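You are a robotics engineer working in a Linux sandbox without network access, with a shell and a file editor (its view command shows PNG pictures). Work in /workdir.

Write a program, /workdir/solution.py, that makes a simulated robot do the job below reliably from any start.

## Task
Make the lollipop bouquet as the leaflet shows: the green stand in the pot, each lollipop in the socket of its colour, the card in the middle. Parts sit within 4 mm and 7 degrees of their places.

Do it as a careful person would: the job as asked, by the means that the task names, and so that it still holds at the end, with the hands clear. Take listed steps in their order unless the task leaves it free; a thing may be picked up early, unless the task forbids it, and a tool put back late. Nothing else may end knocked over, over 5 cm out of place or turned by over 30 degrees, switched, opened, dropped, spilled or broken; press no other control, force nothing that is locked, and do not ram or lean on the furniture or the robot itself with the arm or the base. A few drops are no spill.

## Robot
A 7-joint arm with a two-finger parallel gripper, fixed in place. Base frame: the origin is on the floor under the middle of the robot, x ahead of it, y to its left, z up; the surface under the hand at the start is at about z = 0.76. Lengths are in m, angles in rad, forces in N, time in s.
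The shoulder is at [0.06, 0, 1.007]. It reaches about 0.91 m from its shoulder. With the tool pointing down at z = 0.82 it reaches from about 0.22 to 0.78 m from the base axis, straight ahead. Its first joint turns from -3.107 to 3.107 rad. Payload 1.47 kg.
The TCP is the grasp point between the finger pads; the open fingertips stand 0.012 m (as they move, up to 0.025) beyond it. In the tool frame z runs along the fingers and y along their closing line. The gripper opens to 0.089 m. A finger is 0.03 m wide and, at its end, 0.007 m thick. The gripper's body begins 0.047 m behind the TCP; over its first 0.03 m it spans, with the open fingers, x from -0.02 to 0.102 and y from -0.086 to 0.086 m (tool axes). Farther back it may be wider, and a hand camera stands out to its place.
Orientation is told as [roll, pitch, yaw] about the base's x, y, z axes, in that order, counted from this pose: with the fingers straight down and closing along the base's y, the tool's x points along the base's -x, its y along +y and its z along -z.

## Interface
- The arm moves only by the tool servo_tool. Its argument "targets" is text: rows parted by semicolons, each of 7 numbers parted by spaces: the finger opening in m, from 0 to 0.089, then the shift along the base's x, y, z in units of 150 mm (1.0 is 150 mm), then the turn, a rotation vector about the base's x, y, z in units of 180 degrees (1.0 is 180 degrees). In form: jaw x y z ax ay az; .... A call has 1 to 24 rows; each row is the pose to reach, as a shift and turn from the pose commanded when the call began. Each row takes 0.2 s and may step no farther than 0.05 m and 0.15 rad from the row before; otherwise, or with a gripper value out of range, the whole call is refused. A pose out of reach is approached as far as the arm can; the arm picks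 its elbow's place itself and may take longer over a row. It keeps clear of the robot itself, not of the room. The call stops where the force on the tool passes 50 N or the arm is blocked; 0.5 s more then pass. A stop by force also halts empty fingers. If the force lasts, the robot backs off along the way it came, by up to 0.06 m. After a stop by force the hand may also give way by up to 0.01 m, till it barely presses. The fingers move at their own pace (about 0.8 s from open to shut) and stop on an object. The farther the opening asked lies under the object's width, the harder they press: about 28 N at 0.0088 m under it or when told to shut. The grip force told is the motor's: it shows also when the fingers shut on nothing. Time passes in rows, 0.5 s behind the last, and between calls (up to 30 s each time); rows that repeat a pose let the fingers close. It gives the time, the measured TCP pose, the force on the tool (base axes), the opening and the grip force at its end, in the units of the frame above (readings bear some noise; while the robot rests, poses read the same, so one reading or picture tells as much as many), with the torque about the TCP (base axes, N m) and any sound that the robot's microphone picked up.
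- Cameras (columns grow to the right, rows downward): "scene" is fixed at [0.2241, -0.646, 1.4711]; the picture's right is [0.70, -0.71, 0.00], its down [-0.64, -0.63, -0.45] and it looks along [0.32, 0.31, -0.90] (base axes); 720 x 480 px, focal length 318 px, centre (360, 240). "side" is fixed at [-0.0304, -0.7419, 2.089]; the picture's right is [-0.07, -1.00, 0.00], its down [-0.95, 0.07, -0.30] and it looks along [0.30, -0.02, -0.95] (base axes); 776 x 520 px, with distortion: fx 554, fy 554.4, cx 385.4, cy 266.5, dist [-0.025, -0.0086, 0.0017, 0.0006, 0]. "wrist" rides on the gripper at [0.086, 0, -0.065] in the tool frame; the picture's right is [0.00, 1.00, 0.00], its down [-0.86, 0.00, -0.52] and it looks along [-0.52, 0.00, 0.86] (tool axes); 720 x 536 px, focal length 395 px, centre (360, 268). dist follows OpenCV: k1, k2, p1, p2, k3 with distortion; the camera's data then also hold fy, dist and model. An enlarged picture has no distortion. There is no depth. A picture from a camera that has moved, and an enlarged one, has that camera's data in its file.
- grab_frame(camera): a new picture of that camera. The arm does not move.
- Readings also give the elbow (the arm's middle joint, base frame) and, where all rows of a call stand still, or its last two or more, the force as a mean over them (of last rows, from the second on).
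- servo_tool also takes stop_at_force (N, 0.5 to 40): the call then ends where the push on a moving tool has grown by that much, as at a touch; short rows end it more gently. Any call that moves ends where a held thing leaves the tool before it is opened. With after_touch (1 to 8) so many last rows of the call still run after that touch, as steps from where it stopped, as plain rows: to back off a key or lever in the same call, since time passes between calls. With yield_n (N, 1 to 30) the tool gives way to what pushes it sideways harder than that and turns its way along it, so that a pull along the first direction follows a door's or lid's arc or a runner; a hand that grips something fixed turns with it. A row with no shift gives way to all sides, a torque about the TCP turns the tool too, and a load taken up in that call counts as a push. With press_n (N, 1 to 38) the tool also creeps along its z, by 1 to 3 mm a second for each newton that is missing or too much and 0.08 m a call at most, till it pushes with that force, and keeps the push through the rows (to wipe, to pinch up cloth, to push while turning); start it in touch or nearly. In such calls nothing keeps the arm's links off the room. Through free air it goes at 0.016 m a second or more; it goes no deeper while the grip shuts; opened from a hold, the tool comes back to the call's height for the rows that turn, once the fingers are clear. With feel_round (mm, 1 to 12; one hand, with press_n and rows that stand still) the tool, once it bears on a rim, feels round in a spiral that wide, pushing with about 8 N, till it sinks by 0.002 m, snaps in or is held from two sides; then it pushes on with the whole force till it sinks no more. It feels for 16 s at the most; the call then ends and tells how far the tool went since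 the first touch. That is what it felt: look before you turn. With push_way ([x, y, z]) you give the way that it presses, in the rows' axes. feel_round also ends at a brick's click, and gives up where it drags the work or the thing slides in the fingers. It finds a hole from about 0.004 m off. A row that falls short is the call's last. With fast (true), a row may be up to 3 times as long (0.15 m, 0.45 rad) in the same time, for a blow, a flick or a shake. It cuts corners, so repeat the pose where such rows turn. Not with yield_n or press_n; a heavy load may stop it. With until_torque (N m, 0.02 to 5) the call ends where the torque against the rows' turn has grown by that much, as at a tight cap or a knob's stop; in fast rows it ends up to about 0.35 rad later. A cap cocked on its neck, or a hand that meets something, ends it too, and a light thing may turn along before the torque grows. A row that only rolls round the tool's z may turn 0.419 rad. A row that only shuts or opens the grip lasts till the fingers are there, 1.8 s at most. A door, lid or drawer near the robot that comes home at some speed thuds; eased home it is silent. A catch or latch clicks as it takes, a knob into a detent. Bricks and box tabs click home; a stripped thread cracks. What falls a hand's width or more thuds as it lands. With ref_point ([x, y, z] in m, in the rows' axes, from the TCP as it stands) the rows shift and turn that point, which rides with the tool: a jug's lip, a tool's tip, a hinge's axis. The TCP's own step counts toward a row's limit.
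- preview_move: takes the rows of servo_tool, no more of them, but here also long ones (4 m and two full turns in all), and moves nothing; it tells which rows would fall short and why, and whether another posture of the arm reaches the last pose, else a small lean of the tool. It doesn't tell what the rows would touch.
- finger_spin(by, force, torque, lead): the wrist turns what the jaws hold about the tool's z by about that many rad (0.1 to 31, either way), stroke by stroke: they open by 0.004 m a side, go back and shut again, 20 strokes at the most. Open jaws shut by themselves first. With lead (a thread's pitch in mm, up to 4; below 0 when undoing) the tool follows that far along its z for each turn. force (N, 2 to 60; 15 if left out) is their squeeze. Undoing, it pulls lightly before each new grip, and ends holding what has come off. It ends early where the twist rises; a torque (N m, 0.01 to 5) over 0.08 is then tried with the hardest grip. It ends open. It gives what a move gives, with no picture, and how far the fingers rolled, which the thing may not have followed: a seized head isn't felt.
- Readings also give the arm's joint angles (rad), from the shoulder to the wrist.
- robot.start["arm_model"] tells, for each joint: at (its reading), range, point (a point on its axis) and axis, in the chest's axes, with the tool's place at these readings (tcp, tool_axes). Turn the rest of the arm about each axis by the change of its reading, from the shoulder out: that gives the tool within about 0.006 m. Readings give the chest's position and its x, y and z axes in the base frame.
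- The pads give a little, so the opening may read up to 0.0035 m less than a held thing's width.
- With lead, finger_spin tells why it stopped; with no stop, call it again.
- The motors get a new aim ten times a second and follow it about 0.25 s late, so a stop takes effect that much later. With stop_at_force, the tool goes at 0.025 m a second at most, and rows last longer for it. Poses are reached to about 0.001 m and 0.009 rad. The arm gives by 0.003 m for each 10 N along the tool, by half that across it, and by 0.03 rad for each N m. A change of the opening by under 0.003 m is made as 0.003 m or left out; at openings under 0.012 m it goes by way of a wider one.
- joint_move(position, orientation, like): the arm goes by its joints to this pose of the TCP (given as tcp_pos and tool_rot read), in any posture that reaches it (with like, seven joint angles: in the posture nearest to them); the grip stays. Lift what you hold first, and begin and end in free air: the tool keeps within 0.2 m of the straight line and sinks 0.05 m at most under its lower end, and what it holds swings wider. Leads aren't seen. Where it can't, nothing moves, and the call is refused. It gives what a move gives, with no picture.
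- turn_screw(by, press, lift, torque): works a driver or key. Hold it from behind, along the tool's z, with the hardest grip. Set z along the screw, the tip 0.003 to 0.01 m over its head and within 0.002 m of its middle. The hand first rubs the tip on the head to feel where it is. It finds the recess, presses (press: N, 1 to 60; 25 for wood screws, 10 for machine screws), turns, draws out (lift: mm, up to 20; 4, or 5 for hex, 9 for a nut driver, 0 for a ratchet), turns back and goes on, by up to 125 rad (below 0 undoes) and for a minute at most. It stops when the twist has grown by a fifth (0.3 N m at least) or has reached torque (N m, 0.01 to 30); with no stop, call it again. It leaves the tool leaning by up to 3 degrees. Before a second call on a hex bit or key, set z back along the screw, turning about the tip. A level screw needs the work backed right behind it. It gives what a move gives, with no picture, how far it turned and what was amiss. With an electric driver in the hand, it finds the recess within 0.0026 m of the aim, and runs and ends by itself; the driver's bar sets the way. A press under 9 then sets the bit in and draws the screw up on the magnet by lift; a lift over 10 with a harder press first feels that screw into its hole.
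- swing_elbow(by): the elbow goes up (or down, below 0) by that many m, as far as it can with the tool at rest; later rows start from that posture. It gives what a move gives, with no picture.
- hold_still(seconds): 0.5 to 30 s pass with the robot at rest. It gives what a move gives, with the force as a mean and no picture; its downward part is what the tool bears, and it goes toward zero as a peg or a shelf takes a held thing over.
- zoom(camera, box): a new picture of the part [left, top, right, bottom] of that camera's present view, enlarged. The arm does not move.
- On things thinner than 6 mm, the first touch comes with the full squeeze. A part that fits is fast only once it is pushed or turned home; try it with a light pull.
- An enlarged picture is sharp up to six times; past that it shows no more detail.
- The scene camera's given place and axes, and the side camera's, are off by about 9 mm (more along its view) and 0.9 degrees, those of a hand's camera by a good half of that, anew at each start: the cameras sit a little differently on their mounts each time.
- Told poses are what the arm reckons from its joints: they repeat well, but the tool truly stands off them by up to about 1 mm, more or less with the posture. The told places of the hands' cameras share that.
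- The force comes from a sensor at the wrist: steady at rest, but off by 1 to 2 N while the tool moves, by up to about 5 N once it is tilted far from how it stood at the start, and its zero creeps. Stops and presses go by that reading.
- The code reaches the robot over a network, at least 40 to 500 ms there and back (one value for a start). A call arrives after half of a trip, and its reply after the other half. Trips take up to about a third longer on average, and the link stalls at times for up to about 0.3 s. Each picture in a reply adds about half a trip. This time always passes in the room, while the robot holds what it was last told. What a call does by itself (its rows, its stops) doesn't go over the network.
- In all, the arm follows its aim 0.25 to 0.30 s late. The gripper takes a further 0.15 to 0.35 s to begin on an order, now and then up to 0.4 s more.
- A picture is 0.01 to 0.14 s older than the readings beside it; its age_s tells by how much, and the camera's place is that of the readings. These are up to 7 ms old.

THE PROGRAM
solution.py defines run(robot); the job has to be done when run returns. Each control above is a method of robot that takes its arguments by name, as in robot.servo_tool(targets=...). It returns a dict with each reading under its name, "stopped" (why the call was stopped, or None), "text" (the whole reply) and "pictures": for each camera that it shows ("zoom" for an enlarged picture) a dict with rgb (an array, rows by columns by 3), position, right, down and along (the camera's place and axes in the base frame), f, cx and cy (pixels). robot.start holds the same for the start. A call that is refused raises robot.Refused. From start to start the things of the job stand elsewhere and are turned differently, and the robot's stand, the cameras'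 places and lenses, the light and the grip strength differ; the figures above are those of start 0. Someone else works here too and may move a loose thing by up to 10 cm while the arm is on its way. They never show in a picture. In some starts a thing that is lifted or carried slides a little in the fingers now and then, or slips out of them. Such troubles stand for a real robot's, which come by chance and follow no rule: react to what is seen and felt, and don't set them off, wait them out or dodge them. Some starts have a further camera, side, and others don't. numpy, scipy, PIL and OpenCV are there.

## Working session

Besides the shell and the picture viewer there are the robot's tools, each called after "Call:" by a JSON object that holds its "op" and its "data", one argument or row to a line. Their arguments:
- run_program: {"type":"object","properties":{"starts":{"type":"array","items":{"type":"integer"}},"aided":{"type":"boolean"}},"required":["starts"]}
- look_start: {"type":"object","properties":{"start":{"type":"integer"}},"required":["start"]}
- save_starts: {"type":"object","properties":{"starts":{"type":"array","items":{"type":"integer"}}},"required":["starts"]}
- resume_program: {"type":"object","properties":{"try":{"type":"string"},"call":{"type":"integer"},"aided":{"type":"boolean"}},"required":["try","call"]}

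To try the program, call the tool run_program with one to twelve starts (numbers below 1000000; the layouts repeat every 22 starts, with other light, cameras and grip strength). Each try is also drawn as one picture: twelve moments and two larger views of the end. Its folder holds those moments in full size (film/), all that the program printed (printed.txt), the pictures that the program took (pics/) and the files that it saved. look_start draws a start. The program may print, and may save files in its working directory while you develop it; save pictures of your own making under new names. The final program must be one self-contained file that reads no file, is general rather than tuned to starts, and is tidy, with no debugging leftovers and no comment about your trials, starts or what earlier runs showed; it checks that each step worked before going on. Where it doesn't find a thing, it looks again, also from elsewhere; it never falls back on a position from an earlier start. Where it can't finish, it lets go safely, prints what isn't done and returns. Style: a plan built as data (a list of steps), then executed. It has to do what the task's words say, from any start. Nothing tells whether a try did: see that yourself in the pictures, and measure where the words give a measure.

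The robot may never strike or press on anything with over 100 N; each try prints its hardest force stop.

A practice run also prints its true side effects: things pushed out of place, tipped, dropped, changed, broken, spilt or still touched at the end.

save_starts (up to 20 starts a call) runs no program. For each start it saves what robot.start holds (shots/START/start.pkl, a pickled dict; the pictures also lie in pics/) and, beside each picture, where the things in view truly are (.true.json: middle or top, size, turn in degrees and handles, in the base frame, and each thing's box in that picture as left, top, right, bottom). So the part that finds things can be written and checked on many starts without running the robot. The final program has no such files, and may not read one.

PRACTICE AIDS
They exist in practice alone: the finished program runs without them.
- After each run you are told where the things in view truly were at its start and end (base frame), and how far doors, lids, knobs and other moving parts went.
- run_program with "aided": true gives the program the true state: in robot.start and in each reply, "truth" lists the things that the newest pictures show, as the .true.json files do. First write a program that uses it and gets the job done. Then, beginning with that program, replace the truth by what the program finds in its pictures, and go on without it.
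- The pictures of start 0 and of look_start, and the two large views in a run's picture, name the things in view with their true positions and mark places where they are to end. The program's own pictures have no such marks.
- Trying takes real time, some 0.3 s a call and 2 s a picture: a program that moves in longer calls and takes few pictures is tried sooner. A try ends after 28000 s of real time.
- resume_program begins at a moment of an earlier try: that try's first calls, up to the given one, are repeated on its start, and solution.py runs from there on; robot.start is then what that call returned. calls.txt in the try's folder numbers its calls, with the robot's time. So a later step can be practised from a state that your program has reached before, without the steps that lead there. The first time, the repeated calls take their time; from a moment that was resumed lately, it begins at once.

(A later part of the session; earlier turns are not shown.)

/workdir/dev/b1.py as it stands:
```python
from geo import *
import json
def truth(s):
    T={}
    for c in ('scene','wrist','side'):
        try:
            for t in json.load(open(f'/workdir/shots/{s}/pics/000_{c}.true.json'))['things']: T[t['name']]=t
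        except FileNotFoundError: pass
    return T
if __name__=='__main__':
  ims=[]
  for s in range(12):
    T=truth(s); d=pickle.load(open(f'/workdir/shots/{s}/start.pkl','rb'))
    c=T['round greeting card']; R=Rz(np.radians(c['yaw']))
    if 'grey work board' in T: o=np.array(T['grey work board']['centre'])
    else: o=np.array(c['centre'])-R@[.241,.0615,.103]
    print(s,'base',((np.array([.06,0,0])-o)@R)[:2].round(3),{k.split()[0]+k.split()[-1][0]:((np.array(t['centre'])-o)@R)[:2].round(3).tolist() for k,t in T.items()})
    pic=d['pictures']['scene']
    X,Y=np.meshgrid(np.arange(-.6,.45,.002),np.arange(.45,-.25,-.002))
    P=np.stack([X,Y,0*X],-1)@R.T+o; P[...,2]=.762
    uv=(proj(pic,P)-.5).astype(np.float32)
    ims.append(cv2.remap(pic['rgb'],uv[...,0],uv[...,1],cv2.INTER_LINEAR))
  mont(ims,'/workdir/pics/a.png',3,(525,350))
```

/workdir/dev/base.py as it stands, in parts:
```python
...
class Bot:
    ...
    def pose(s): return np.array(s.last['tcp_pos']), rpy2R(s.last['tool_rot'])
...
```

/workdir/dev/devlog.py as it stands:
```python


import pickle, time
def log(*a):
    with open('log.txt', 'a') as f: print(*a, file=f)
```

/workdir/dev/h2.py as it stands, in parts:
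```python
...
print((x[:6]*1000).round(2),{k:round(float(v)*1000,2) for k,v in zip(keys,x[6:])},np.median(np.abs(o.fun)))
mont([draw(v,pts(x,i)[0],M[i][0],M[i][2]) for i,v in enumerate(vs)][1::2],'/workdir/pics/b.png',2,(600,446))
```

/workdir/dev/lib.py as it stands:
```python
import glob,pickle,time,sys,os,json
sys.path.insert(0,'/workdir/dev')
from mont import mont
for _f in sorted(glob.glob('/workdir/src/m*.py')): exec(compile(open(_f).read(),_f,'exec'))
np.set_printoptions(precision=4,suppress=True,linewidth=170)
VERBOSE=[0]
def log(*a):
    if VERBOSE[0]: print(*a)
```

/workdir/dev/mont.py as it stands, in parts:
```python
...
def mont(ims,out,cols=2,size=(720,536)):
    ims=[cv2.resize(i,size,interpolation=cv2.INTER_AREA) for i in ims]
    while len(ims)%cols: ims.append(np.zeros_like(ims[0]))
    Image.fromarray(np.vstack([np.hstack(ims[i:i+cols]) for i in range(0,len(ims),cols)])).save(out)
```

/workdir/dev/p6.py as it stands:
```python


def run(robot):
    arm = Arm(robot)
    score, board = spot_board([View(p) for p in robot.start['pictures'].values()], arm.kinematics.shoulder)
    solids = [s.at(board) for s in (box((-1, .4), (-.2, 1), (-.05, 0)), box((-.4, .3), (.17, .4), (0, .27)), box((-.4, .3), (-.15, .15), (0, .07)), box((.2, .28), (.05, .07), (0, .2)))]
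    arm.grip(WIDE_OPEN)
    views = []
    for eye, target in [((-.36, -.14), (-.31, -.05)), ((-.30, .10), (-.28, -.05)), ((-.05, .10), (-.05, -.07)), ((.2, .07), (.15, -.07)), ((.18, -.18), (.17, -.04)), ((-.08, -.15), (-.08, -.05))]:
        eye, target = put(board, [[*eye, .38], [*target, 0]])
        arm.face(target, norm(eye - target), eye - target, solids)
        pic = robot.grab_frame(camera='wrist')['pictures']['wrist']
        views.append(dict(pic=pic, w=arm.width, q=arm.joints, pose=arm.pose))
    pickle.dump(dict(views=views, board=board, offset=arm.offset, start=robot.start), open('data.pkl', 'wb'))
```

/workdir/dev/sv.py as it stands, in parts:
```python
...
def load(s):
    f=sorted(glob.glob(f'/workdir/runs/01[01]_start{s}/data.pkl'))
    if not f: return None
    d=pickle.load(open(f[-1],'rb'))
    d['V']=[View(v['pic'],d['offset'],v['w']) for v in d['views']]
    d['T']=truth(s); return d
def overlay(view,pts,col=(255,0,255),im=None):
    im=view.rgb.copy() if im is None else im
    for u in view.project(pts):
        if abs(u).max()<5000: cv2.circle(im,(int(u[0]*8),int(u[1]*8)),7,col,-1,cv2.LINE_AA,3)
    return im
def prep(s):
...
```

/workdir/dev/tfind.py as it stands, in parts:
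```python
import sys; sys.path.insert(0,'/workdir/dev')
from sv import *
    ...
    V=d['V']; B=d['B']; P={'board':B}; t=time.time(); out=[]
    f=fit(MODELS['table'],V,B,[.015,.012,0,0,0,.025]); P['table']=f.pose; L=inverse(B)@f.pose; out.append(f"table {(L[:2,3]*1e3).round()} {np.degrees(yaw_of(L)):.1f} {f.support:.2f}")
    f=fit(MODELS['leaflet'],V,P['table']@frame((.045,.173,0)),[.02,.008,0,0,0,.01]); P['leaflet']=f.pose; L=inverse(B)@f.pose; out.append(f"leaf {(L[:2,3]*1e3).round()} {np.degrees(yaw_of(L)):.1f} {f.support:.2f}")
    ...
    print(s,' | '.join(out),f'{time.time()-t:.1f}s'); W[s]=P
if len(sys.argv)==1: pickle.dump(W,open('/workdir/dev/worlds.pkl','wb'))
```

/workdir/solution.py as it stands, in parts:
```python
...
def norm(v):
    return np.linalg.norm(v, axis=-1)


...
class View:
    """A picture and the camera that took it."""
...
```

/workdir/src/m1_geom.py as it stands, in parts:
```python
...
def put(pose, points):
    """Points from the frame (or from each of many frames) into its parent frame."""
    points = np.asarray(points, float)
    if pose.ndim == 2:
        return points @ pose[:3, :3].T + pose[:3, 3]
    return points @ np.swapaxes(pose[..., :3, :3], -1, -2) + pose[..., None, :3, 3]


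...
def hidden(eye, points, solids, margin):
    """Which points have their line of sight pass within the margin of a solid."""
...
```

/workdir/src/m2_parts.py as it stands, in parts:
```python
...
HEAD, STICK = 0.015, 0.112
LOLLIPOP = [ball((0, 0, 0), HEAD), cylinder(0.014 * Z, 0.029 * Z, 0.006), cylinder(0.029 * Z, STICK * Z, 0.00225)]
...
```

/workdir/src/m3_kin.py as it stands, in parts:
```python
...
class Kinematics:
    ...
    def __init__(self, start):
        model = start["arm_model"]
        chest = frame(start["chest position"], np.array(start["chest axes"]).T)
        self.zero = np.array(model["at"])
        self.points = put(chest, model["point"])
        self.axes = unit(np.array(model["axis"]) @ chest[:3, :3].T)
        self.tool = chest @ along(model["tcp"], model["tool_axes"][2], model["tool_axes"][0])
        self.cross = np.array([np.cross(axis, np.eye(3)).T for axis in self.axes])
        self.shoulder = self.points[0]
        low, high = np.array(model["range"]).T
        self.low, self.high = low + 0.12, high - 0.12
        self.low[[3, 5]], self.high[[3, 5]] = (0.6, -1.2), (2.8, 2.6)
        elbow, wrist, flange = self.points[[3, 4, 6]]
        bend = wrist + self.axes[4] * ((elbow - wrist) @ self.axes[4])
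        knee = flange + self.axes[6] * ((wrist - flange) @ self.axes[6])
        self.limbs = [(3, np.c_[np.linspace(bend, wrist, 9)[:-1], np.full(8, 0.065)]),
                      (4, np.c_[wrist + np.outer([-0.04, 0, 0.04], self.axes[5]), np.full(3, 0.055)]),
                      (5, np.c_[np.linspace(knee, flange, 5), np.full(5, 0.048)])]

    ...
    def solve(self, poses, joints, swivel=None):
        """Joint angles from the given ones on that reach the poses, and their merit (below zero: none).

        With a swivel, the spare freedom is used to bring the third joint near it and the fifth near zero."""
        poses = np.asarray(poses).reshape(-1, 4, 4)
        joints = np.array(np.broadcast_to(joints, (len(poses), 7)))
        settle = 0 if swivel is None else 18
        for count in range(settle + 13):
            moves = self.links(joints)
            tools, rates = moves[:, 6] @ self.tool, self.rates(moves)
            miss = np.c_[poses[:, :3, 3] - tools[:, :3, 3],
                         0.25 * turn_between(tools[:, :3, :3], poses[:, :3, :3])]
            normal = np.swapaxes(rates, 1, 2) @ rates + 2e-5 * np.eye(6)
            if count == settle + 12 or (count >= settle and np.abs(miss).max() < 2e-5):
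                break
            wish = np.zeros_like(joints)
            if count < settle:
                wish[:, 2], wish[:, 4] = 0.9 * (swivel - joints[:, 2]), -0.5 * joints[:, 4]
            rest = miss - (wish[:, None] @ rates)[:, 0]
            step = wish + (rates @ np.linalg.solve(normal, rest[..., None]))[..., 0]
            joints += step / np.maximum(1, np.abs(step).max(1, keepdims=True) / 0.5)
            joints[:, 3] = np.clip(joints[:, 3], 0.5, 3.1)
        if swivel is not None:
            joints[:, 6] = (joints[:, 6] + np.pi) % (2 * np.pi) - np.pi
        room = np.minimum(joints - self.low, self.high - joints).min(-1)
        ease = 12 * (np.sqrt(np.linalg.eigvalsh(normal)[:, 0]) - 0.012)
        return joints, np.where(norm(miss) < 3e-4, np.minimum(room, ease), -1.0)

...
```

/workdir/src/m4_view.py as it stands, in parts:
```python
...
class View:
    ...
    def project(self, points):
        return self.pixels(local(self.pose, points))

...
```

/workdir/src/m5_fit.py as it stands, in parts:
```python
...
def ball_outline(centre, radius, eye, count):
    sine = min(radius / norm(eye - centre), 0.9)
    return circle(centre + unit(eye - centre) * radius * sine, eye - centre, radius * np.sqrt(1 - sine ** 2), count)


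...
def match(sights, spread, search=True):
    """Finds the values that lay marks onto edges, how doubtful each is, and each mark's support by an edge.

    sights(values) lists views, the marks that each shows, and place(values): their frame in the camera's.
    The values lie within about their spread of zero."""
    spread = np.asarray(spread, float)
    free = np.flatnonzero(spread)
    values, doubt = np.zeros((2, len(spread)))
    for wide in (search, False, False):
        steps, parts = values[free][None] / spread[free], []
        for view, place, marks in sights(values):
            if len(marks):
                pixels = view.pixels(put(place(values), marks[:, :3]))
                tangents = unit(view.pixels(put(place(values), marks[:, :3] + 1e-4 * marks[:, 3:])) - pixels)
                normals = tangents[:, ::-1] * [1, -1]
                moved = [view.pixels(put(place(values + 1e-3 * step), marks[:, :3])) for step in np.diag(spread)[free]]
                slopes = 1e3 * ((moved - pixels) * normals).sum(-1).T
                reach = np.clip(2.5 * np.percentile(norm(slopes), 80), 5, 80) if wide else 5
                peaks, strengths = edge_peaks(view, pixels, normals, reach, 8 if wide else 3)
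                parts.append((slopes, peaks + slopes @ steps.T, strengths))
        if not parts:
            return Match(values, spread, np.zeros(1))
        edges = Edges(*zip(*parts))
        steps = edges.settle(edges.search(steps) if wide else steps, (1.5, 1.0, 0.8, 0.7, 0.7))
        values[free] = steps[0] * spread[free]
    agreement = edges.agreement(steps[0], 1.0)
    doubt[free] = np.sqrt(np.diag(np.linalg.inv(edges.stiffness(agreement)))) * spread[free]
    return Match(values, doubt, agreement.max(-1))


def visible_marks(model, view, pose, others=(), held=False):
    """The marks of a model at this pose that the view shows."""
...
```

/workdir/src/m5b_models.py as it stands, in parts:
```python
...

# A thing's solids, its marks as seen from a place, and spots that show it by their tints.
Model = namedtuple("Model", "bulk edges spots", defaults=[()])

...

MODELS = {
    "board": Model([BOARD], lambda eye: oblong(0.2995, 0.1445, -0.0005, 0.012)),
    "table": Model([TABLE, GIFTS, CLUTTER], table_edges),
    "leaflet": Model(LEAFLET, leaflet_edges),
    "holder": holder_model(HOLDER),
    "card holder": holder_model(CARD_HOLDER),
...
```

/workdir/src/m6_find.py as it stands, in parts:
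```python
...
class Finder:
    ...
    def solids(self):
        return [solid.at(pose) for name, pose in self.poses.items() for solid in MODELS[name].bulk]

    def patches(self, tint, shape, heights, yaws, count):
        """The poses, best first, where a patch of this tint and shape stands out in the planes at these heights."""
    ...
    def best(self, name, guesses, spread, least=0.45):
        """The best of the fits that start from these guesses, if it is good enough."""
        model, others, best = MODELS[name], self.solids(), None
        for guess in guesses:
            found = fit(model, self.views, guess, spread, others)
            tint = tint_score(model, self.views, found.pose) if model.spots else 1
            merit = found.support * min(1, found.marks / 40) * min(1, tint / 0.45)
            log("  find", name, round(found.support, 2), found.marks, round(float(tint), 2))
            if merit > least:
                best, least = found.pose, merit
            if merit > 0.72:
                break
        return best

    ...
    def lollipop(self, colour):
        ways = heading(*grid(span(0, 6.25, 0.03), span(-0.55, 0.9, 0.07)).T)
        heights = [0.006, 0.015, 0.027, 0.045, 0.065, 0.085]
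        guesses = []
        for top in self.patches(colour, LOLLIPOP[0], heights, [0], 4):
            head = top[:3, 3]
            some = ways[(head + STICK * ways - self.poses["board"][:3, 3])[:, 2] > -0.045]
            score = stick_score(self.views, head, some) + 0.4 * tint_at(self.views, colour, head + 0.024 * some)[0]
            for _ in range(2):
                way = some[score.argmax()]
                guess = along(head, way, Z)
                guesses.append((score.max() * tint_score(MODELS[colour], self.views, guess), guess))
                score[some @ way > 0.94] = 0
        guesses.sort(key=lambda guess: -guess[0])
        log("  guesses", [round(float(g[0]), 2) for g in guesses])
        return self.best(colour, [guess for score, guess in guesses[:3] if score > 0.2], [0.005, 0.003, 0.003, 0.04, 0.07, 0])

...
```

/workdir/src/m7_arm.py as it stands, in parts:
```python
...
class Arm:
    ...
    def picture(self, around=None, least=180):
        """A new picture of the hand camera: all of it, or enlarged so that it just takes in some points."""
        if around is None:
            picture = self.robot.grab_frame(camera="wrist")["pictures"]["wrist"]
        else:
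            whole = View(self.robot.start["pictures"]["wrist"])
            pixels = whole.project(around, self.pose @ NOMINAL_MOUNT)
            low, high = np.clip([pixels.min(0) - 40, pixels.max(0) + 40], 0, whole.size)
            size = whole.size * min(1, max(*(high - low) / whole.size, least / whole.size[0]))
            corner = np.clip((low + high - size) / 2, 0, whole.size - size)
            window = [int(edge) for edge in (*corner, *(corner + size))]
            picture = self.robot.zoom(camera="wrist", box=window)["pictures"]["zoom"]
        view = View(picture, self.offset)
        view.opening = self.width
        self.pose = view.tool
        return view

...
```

```bash
cd /workdir; python - <<'E'
p='src/m5b_models.py'; s=open(p).read()
s=s.replace('''# A thing's solids, its marks as seen from a place, and spots that show it by their tints.
Model = namedtuple("Model", "bulk edges spots", defaults=[()])''','''# A thing's solids, its marks as seen from a place, spots that show it by their tints, and whether the solids are exact.
Model = namedtuple("Model", "bulk edges spots exact", defaults=[(), True])''')
s=s.replace('table_edges),','table_edges, exact=False),').replace('leaflet_edges),','leaflet_edges, exact=False),')
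open(p,'w').write(s)
p='src/m5_fit.py'; s=open(p).read()
s=s.replace('''    if len(marks):
        marks = marks[~hidden(eye''','''    if len(marks) and model.exact:
        marks = marks[~hidden(eye''')
open(p,'w').write(s)
E
sed -i 's/\[.015,.012,0,0,0,.025\]/[.03,.015,0,0,0,.025]/' dev/tfind.py; python dev/tfind.py 0 | tail -12; python dev/tfind.py | cut -c1-70;  cat > /tmp/v.py <<'E'
import sys; sys.path.insert(0,'/workdir/dev')
from sv import *
W=pickle.load(open('/workdir/dev/worlds.pkl','rb'))
d=prep(0); ims=[]
P=W[0]['yellow']; print(P[:3,3],P[:3,2])
for v in d['V']:
    m=visible_marks(MODELS['yellow'],v,P)
    if len(m):
        u=v.project(put(P,.05*Z)).astype(int); im=overlay(v,put(P,m[:,:3])); ims.append(cv2.getRectSubPix(im,(200,200),tuple(map(float,u))))
mont(ims,'/workdir/pics/b.png',3,(400,400))
E
python /tmp/v.py
```

```text
  find card 0.76 211 1.0
  guesses [0.94, 0.41, 0.33, 0.3, 0.28, 0.17, 0.13, 0.1]
  find red 0.77 565 0.76
  guesses [0.86, 0.76, 0.41, 0.35, 0.33, 0.33, 0.27, 0.23]
  find yellow 0.74 286 0.79
  guesses [0.84, 0.35, 0.19, 0.16, 0.11, 0.11, 0.1, 0.06]
  find blue 0.78 533 0.71
  guesses [0.58, 0.52, 0.23, 0.22, 0.21, 0.15, 0.08, 0.06]
  find orange 0.88 279 0.81
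  guesses [1.12, 0.57, 0.49, 0.28, 0.2, 0.15, 0.11, 0.09]
  find purple 0.8 403 0.81
0 table [-1.  0.] 0.0 0.80 | leaf [ 55. 173.] 0.4 0.76 | hol 0.3 | car 1.7 | pot 0.4 | sta 1.7 | [1.5 0.2 0. ] | car 1.2 | red 1.1 | yel 10.3 | blu 0.4 | ora 0.5 | pur 0.7 4.1s
0 table [-1.  0.] 0.0 0.80 | leaf [ 55. 173.] 0.4 0.76 | hol 0.3 | car
1 table [-38.  -0.] -0.0 0.81 | leaf [ 14. 159.] 0.0 0.82 | hol 0.3 | 
2 table [-1. -0.] 0.0 0.85 | leaf [ 50. 172.] 0.2 0.79 | hol 0.0 | car
3 table [-0.  0.] 0.0 0.76 | leaf [ 56. 176.] -0.1 0.71 | hol 0.4 | ca
4 table [-1.  0.] -0.0 0.77 | leaf [ 36. 166.] 1.1 0.77 | hol 0.1 | ca
5 table [-10.  -0.] -0.1 0.82 | leaf [ 40. 171.] 0.1 0.82 | hol 0.3 | 
6 table [-27.   9.] -2.0 0.87 | leaf [ 32. 171.] -1.1 0.78 | hol 0.3 |
7 table [-0.  0.] 0.0 0.83 | leaf [ 50. 172.] 0.2 0.79 | hol 0.1 | car
8 table [-1.  0.] 0.0 0.83 | leaf [ 22. 166.] 0.2 0.81 | hol 0.2 | car
10 table [-1.  0.] 0.0 0.81 | leaf [  9. 176.] -0.2 0.83 | hol 0.2 | c
11 table [-0.  0.] 0.0 0.86 | leaf [ 53. 169.] 0.3 0.60 | hol 0.2 | ca
[ 0.7593 -0.2792  0.7756] [-0.9955  0.0687  0.0655]
```

View /workdir/pics/b.png

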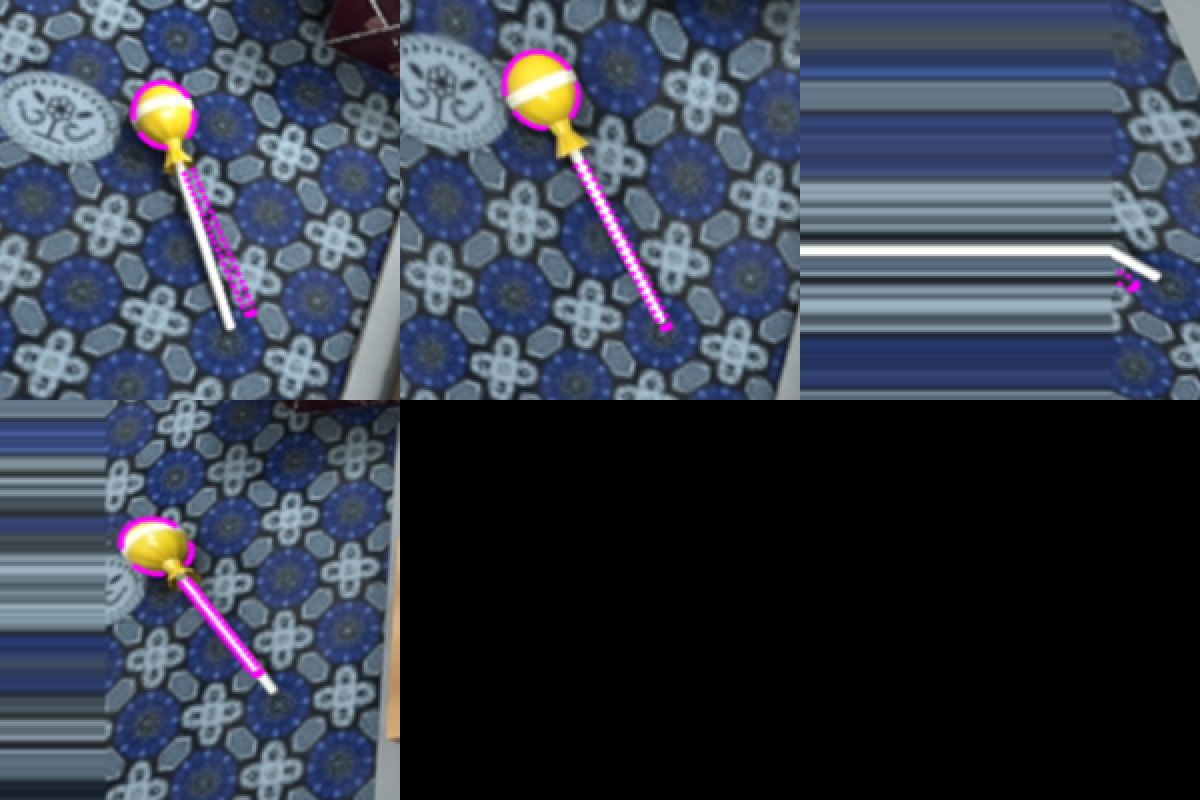

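```bash
cd /workdir; python - <<'E'
p='src/m6_find.py'; s=open(p).read()
s=s.replace('''            head = top[:3, 3]
''','''            head = fit(BARE_HEAD, self.views, top, [0.003, 0.003, 0.007, 0, 0, 0], others).pose[:3, 3]
''').replace('''        guesses = []
        for top in self.patches(colour''','''        guesses, others = [], self.solids()
        for top in self.patches(colour''').replace("if merit > 0.72:","if merit > 0.8:").replace("self.patches(colour, LOLLIPOP[0], heights, [0], 4)","self.patches(colour, LOLLIPOP[0], heights, [0], 3)")
open(p,'w').write(s)
p='src/m5b_models.py'; s=open(p).read()
s=s.replace('''MODELS = {''','''BARE_HEAD = Model([], lambda eye: ball_outline(np.zeros(3), HEAD, eye, 36))
MODELS = {''')
open(p,'w').write(s)
p='src/m3_kin.py'; s=open(p).read()
s=s.replace("self.low[[3, 5]], self.high[[3, 5]] = (0.6, -1.2), (2.8, 2.6)","self.low[[1, 3, 5]], self.high[[1, 3, 5]] = (-0.8, 0.6, -1.2), (1.6, 2.68, 2.6)")
s=s.replace("""        return joints, np.where(norm(miss) < 3e-4, np.minimum(room, ease), -1.0)""","""        apart = 5 * (norm(poses[:, :2, 3] - self.shoulder[:2]) - 0.25)
        return joints, np.where(norm(miss) < 3e-4, np.min([room, ease, apart], 0), -1.0)""")
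open(p,'w').write(s)
p='src/m7_arm.py'; s=open(p).read()
s=s.replace("View(picture, self.offset)\n        view.opening = self.width","View(picture, self.offset, self.width)")
open(p,'w').write(s)
E
python dev/tfind.py | cut -d'|' -f3-; cat src/m*.py dev/devlog.py dev/p6.py > solution.py
```

```text
 hol 0.3 | car 1.7 | pot 0.4 | sta 1.7 | [1.5 0.2 0. ] | car 1.2 | red 1.1 | yel 0.9 | blu 0.4 | ora 0.5 | pur 0.7 5.8s
 hol 0.3 | car 1.6 | pot 0.5 | sta 2.4 | [ 1.4  0.1 -0.1] | car 1.3 | red 1.1 | yel 1.4 | blu 1.2 | ora 1.1 | pur 1.5 6.5s
 hol 0.0 | car 1.4 | pot 0.3 | sta 1.1 | [1.6 0.3 0. ] | car 0.6 | red 1.4 | yel 1.8 | blu 1.4 | ora 1.9 | pur 1.6 5.0s
 hol 0.4 | car 1.7 | pot 1.2 | sta 1.5 | [ 0.9  0.3 -0.1] | car 0.7 | red 1.5 | yel 1.5 | blu 1.1 | ora 1.0 | pur 1.3 7.3s
 hol 0.1 | car 1.5 | pot 0.9 | sta 1.5 | [ 1.2  0.3 -0.2] | car 0.8 | red 1.2 | yel 0.8 | blu 1.6 | ora 1.0 | pur 0.9 6.3s
 hol 0.3 | car 1.4 | pot 0.0 | sta 1.4 | [ 1.3  0.2 -0.1] | car 0.5 | red 0.6 | yel 1.2 | blu 0.7 | ora 0.6 | pur 1.0 6.1s
 hol 0.3 | car 1.4 | pot 0.9 | sta 2.3 | [ 1.3  0.2 -0.2] | car 1.8 | red 1.3 | yel 1.6 | blu 1.1 | ora 0.7 | pur 0.7 6.5s
 hol 0.1 | car 1.1 | pot 0.5 | sta 0.9 | [1.2 0.2 0.1] | car 0.7 | red 1.4 | yel 1.7 | blu 1.8 | ora 1.1 | pur 1.2 5.5s
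 hol 0.2 | car 1.3 | pot 0.2 | sta 1.9 | [0.9 0.1 0.3] | car 1.6 | red 0.5 | yel 0.8 | blu 0.6 | ora 1.0 | pur 0.7 6.7s
 hol 0.2 | car 1.2 | pot 0.6 | sta 1.5 | [ 0.1 -0.1  0.5] | car 2.8 | red 0.9 | yel 1.0 | blu 1.2 | ora 1.5 | pur 1.2 7.2s
 hol 0.2 | car 1.2 | pot 1.1 | sta 1.3 | [-0.9 -0.6  1.1] | car 4.0 | red 1.0 | yel 0.9 | blu 0.2 | ora 0.4 | pur 0.7 5.5s
```

Call:
{"op": "run_program", "data": {
  "starts": [9],
  "aided": true
}}

```text
start 9: the program ran to its end; ended at 28 s after 18 calls; force stops 0; side effects: none; picture: runs/011_start9/film.png
truly, at the start (base frame, m): pink flower pot middle [0.496, 0.197, 0.802], turned 146.0 degrees; green stand middle [0.656, 0.112, 0.801], turned -33.0 degrees; red lollipop middle [0.396, 0.121, 0.774], turned 70.0 degrees; yellow lollipop middle [0.378, 0.222, 0.788], turned -131.0 degrees; blue lollipop middle [0.526, 0.431, 0.794], turned 15.0 degrees; orange lollipop middle [0.331, 0.237, 0.778], turned 52.0 degrees; purple lollipop middle [0.338, 0.499, 0.769], turned -28.0 degrees; round greeting card middle [0.741, 0.061, 0.867], turned -45.0 degrees; lollipop holder middle [0.392, 0.322, 0.784], turned -45.0 degrees; grey work board middle [0.527, 0.187, 0.764], turned -45.0 degrees
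truly, at the end (base frame, m): pink flower pot middle [0.496, 0.197, 0.802], turned 146.0 degrees; green stand middle [0.656, 0.112, 0.801], turned -33.0 degrees; red lollipop middle [0.396, 0.121, 0.774], turned 70.0 degrees; yellow lollipop middle [0.378, 0.222, 0.788], turned -131.0 degrees; blue lollipop middle [0.526, 0.431, 0.794], turned 15.0 degrees; orange lollipop middle [0.331, 0.237, 0.778], turned 52.0 degrees; purple lollipop middle [0.338, 0.499, 0.769], turned -28.0 degrees; round greeting card middle [0.741, 0.061, 0.867], turned -45.0 degrees; grey work board middle [0.527, 0.187, 0.764], turned -45.0 degrees; lollipop holder middle [0.392, 0.322, 0.784], turned -45.0 degrees; card holder middle [0.739, 0.06, 0.784], turned -45.0 degrees
```

```bash
cd /workdir; cat runs/011_start9/log.txt | sort | uniq -c | tail -4; python dev/tfind.py | grep '^9'; python dev/tfind.py 9 | tail -22
```

```text
      1 jump off by 0.04 
      1 jump off by 0.05 
      1 jump off by 0.06 
      1 jump off by 0.16 [ 0.16  0.   -0.15  0.   -0.   -0.    0.  ]
9 table [-0.  0.] 0.1 0.81 | leaf [ 50. 172.] 0.2 0.74 | hol 0.0 | car 1.0 | pot 0.8 | sta 1.4 | [-0.4  1.4  0.1] | car 0.3 | red 1.4 | yel 1.3 | blu 1.1 | ora 1.5 | pur 1.8 4.6s
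  find holder 0.92 452 1.0
  find card holder 0.88 95 0.99
  find pot 0.89 606 1.0
  find stand 0.85 941 0.92
  find card 0.83 231 1.0
  guesses [0.88, 0.43, 0.13, 0.13, 0.06, 0.05]
  find red 0.83 496 0.79
  guesses [0.93, 0.5, 0.28, 0.26, 0.06, 0.05]
  find yellow 0.85 428 0.75
  guesses [0.89, 0.44, 0.19, 0.16, 0.06, 0.05]
  find blue 0.84 371 0.77
  guesses [0.85, 0.41, 0.31, 0.31, 0.14, 0.07]
  find orange 0.83 396 0.75
  guesses [1.07, 0.5, 0.32, 0.24, 0.08, 0.04]
  find purple 0.91 264 0.81
9 table [-0.  0.] 0.1 0.81 | leaf [ 50. 172.] 0.2 0.74 | hol 0.0 | car 1.0 | pot 0.8 | sta 1.4 | [-0.4  1.4  0.1] | car 0.3 | red 1.4 | yel 1.3 | blu 1.1 | ora 1.5 | pur 1.8 4.8s
```

```bash
cd /workdir; ls; ls src dev runs; wc -l src/*; cat src/m0_head.py src/m1_geom.py src/m2_parts.py
```

```text
dev
pics
runs
shots
solution.py
src
start0
dev:
b1.py
base.py
cal.pkl
devlog.py
g1.py
g1b.py
g2.py
geo.py
h1.py
h2.py
h3.py
lib.py
mont.py
p1.py
p2.py
p3.py
p4.py
p5.py
p6.py
sv.py
tfind.py
worlds.pkl

runs:
002_start1
003_start0
004_start0
005_start0
006_start0
007_start0
008_start0
009_start0
009_start3
010_start0
010_start1
010_start10
010_start11
010_start2
010_start3
010_start4
010_start5
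010_start6
010_start7
010_start8
010_start9
011_start9

src:
m0_head.py
m1_geom.py
m2_parts.py
m3_kin.py
m4_view.py
m5_fit.py
m5b_models.py
m6_find.py
m7_arm.py
   11 src/m0_head.py
  189 src/m1_geom.py
   74 src/m2_parts.py
   97 src/m3_kin.py
  106 src/m4_view.py
  155 src/m5_fit.py
   81 src/m5b_models.py
  179 src/m6_find.py
  139 src/m7_arm.py
 1031 total
"""Builds the lollipop bouquet."""
import copy
import itertools
from collections import namedtuple
from functools import cached_property, lru_cache

import cv2
import numpy as np
from scipy.ndimage import gaussian_filter1d
from scipy.optimize import least_squares
from scipy.spatial.transform import Rotation


# ---------------------------------------------------------------- geometry

X, Y, Z = np.eye(3)


def norm(v):
    return np.linalg.norm(v, axis=-1)


def unit(v):
    v = np.asarray(v, float)
    return v / np.maximum(norm(v), 1e-12)[..., None]


def spin(vector):
    return Rotation.from_rotvec(vector).as_matrix()


def turn_between(start, end):
    """The rotation vector that takes one rotation matrix to another."""
    return Rotation.from_matrix(end @ np.swapaxes(start, -1, -2)).as_rotvec()


def angle(a, b):
    return np.arccos(np.clip(unit(a) @ unit(b), -1, 1))


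def heading(azimuth, elevation=0.0):
    azimuth, elevation = np.broadcast_arrays(azimuth, elevation)
    flat = np.cos(elevation)
    return np.stack([flat * np.cos(azimuth), flat * np.sin(azimuth), np.sin(elevation)], -1)


def frame(place=(0, 0, 0), axes=np.eye(3)):
    pose = np.eye(4)
    pose[:3, :3], pose[:3, 3] = axes, place
    return pose


def upright(place, yaw):
    return frame(place, spin(yaw * Z))


def yaw_of(pose):
    return np.arctan2(pose[1, 0], pose[0, 0])


def along(place, z, x=(0.31, 0.83, 0.46)):
    """A frame with the given z axis and its x axis as near to x as can be."""
    z = unit(z)
    y = unit(np.cross(z, x))
    return frame(place, np.array([np.cross(y, z), y, z]).T)


def shifted(pose, shift):
    pose = np.array(pose)
    pose[..., :3, 3] += shift
    return pose


def turned(pose, vector, centre):
    """The pose after a rotation about a point."""
    axes = spin(vector)
    return frame(centre - axes @ centre, axes) @ pose


def between(start, end, step, turn):
    """Poses from start to end on the straight way, at most a step and a turn apart."""
    shift, vector = end[:3, 3] - start[:3, 3], turn_between(start[:3, :3], end[:3, :3])
    shares = span(0, 1, 1 / max(norm(shift) / step, norm(vector) / turn, 1))
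    return np.array([frame(start[:3, 3] + share * shift, spin(share * vector) @ start[:3, :3]) for share in shares])


def inverse(pose):
    return frame(-pose[:3, 3] @ pose[:3, :3], pose[:3, :3].T)


def put(pose, points):
    """Points from the frame (or from each of many frames) into its parent frame."""
    points = np.asarray(points, float)
    if pose.ndim == 2:
        return points @ pose[:3, :3].T + pose[:3, 3]
    return points @ np.swapaxes(pose[..., :3, :3], -1, -2) + pose[..., None, :3, 3]


def local(pose, points):
    return (points - pose[:3, 3]) @ pose[:3, :3]


def grid(*axes):
    return np.stack(np.meshgrid(*axes, indexing="ij"), -1).reshape(-1, len(axes))


def span(low, high, step):
    return np.linspace(low, high, int(np.ceil((high - low) / step - 1e-9)) + 1)


class Solid:
    """A box, a cylinder (about its z) or a ball, given by its pose and half sizes."""

    def __init__(self, kind, pose, half):
        self.kind, self.pose, self.half = kind, pose, np.array(half, float)

    def at(self, pose):
        return Solid(self.kind, pose @ self.pose, self.half)

    def gap(self, points):
        """Signed distance of the points."""
        p = local(self.pose, points)
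        if self.kind == "ball":
            return norm(p) - self.half[0]
        if self.kind == "cylinder":
            over = [np.hypot(p[..., 0], p[..., 1]) - self.half[0], np.abs(p[..., 2]) - self.half[2]]
        else:
            over = [np.abs(p[..., k]) - self.half[k] for k in range(3)]
        outside = np.sqrt(sum(np.maximum(d, 0) ** 2 for d in over))
        return outside + np.minimum(np.maximum.reduce(over), 0)

    def line_gap(self, starts, ends):
        """The least signed distance along each segment."""
        low, high = np.zeros(len(starts)), np.ones(len(starts))
        for _ in range(12):
            middle = (low + high) / 2
            gaps = self.gap(starts + (middle + [[-1e-4], [1e-4]])[..., None] * (ends - starts))
            rising = gaps[1] > gaps[0]
            low, high = np.where(rising, low, middle), np.where(rising, middle, high)
        return gaps.min(0)

    def beads(self, step):
        """Rows of (x, y, z, radius): small balls that trace the solid's surface."""
        hx, hy, hz = self.half
        if self.kind == "ball":
            points, radius = np.zeros((1, 3)), hx
        elif self.kind == "cylinder" and hz > hx:
            points, radius = np.outer(span(hx - hz, hz - hx, step), Z), hx
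        elif self.kind == "cylinder":
            rings = grid(span(0, 2 * np.pi, step / hx), [hx - hz, hx / 2, 0])
            points, radius = heading(rings[:, 0]) * rings[:, 1:], hz
        else:
            points, radius = grid(*(span(-h, h, step) for h in self.half)), 0.0
            points = points[(np.abs(points) > self.half - 1e-9).any(1)]
        return np.c_[put(self.pose, points), np.full(len(points), radius)]


def box(xs, ys, zs):
    ends = np.sort(np.array([xs, ys, zs], float))
    return Solid("box", frame(ends.mean(1)), (ends[:, 1] - ends[:, 0]) / 2)


def cylinder(a, b, radius):
    a, b = np.asarray(a, float), np.asarray(b, float)
    return Solid("cylinder", along((a + b) / 2, b - a), [radius, radius, norm(b - a) / 2])


def ball(centre, radius):
    return Solid("ball", frame(centre), [radius] * 3)


def beads_of(solids, step=0.005):
    return np.vstack([solid.beads(step) for solid in solids])


def clearance(poses, beads, solids, enough=0.05):
    """For each pose, how far the beads that ride on it stay from the solids (enough at most)."""
    poses = np.asarray(poses).reshape(-1, 4, 4)
    least = np.full(len(poses), enough)
    middle = beads[:, :3].mean(0)
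    reach = (norm(beads[:, :3] - middle) + beads[:, 3]).max()
    middles, points = put(poses, middle[None])[:, 0], put(poses, beads[:, :3])
    for solid in solids:
        near = solid.gap(middles) - reach < least
        if near.any():
            least[near] = np.minimum(least[near], (solid.gap(points[near]) - beads[:, 3]).min(1))
    return least


def hidden(eye, points, solids, margin):
    """Which points have their line of sight pass within the margin of a solid."""
    starts = points + 0.002 * unit(eye - points)
    middle = points.mean(0)
    spread = norm(points - middle).max()
    result = np.zeros(len(points), bool)
    sight = np.linspace(middle, eye, 24)
    for solid in solids:
        if solid.gap(sight).min() < spread + norm(sight[1] - sight[0]):
            result |= solid.line_gap(starts, eye) < margin
    return result


# ---------------------------------------------------------------- the hand

CAMERA_AT = np.array([0.086, 0.0, -0.065])
CAMERA_LOOKS = unit([-0.516, 0.0, 0.856])
WIDE_OPEN = 0.0885


def fingertip(opening):
    """How far the fingertips stand beyond the TCP; the fingers swing on 55 mm links."""
    return np.sqrt(0.055 ** 2 - (opening / 2 - 0.009) ** 2) - 0.030


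def finger_solids(opening):
    y, z = opening / 2, fingertip(opening)
    solids = []
    for side in (1, -1):
        solids += [box((-0.0158, 0.0158), (side * y, side * (y + 0.007)), (z - 0.040, z)),
                   box((-0.009, 0.009), (side * y, side * (y + 0.0135)), (z - 0.040, z - 0.006)),
                   box((-0.016, 0.016), (side * y, side * (y + 0.019)), (z - 0.055, z - 0.038)),
                   box((-0.012, 0.012), (side * y, side * (y + 0.035)), (z - 0.066, z - 0.050)),
                   box((-0.010, 0.010), (side * y, side * (0.061 + 0.64 * y)), (-0.090, z - 0.060))]
    return solids


@lru_cache(None)
def hand_beads(opening):
    """Beads on the fingers and beads on the rest of the hand, in the tool frame."""
    body = [box((-0.021, 0.021), (-0.050, 0.050), (-0.075, -0.047)),
            box((-0.038, 0.038), (-0.050, 0.050), (-0.150, -0.075)),
            box((-0.053, -0.030), (-0.022, 0.022), (-0.112, -0.066)),
            box((0.066, 0.112), (-0.016, 0.016), (-0.095, -0.047)),
            cylinder((0.03, 0, -0.125), (0.09, 0, -0.08), 0.010),
            cylinder((0, -0.055, -0.165), (0, 0.055, -0.165), 0.012)]
    fingers = finger_solids(opening)
    blades = beads_of(fingers[0:2] + fingers[5:7], 0.0055)
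    return blades, beads_of(fingers[2:5] + fingers[7:] + body, 0.013)


# ---------------------------------------------------------------- the workplace

# The board's frame lies in the middle of its top, with y away from the robot. The table's frame lies near it.
BOARD_TOP = 0.769
BOARD = box((-0.300, 0.300), (-0.145, 0.145), (-0.030, 0))
TABLE = box((-1.200, 0.430), (-0.195, 0.900), (-0.060, -0.009))
GIFTS = box((-0.387, -0.214), (0.163, 0.520), (-0.009, 0.130))
CLUTTER = box((-1.200, 0.430), (0.300, 0.900), (-0.009, 0.130))
LEAFLET_LEAN = frame((0, 0, -0.009), spin(-0.525 * X))
LEAFLET = [box((-0.215, 0.215), (-0.003, 0.100), (0, 0.310)).at(LEAFLET_LEAN)]
HOLDER = box((-0.085, 0.085), (-0.052, 0.052), (0, 0.030))
CARD_HOLDER = box((-0.030, 0.030), (-0.025, 0.025), (0, 0.030))


# ---------------------------------------------------------------- the parts, each in its own frame

POT_RIM, POT_FLOOR = 0.066, 0.050
POT = [box((-0.049, 0.049), (-0.049, 0.049), (0, POT_FLOOR))] + [
    box((0.043, 0.049), (-0.049, 0.049), (POT_FLOOR, POT_RIM)).at(upright((0, 0, 0), k * np.pi / 2)) for k in range(4)]

# A socket's frame lies in its mouth, with z into the hole.
COLOURS = ("red", "yellow", "blue", "orange", "purple")
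SOCKETS = {colour: along(0.0328 * heading(azimuth) + 0.0388 * Z, -heading(azimuth, np.radians(74)), heading(azimuth))
           for colour, azimuth in zip(COLOURS, np.radians(np.arange(-90, 270, 72)))}
POST = along(0.064 * Z, -Z, X)
PLATE = box((-0.0425, 0.0425), (-0.0425, 0.0425), (0, 0.006))
STAND = [PLATE, cylinder((0, 0, 0), 0.058 * Z, 0.009).at(POST),
         *(cylinder((0, 0, 0), 0.034 * Z, 0.0062).at(socket) for socket in SOCKETS.values())]

# Lollipop and card have their frame in the middle of head and disc, with z along the stick.
HEAD, STICK = 0.015, 0.112
LOLLIPOP = [ball((0, 0, 0), HEAD), cylinder(0.014 * Z, 0.029 * Z, 0.006), cylinder(0.029 * Z, STICK * Z, 0.00225)]
DISC, CARD_STICK = 0.030, 0.155
CARD = [cylinder(-0.002 * Y, 0.002 * Y, DISC), cylinder(0.028 * Z, CARD_STICK * Z, 0.0029)]
```

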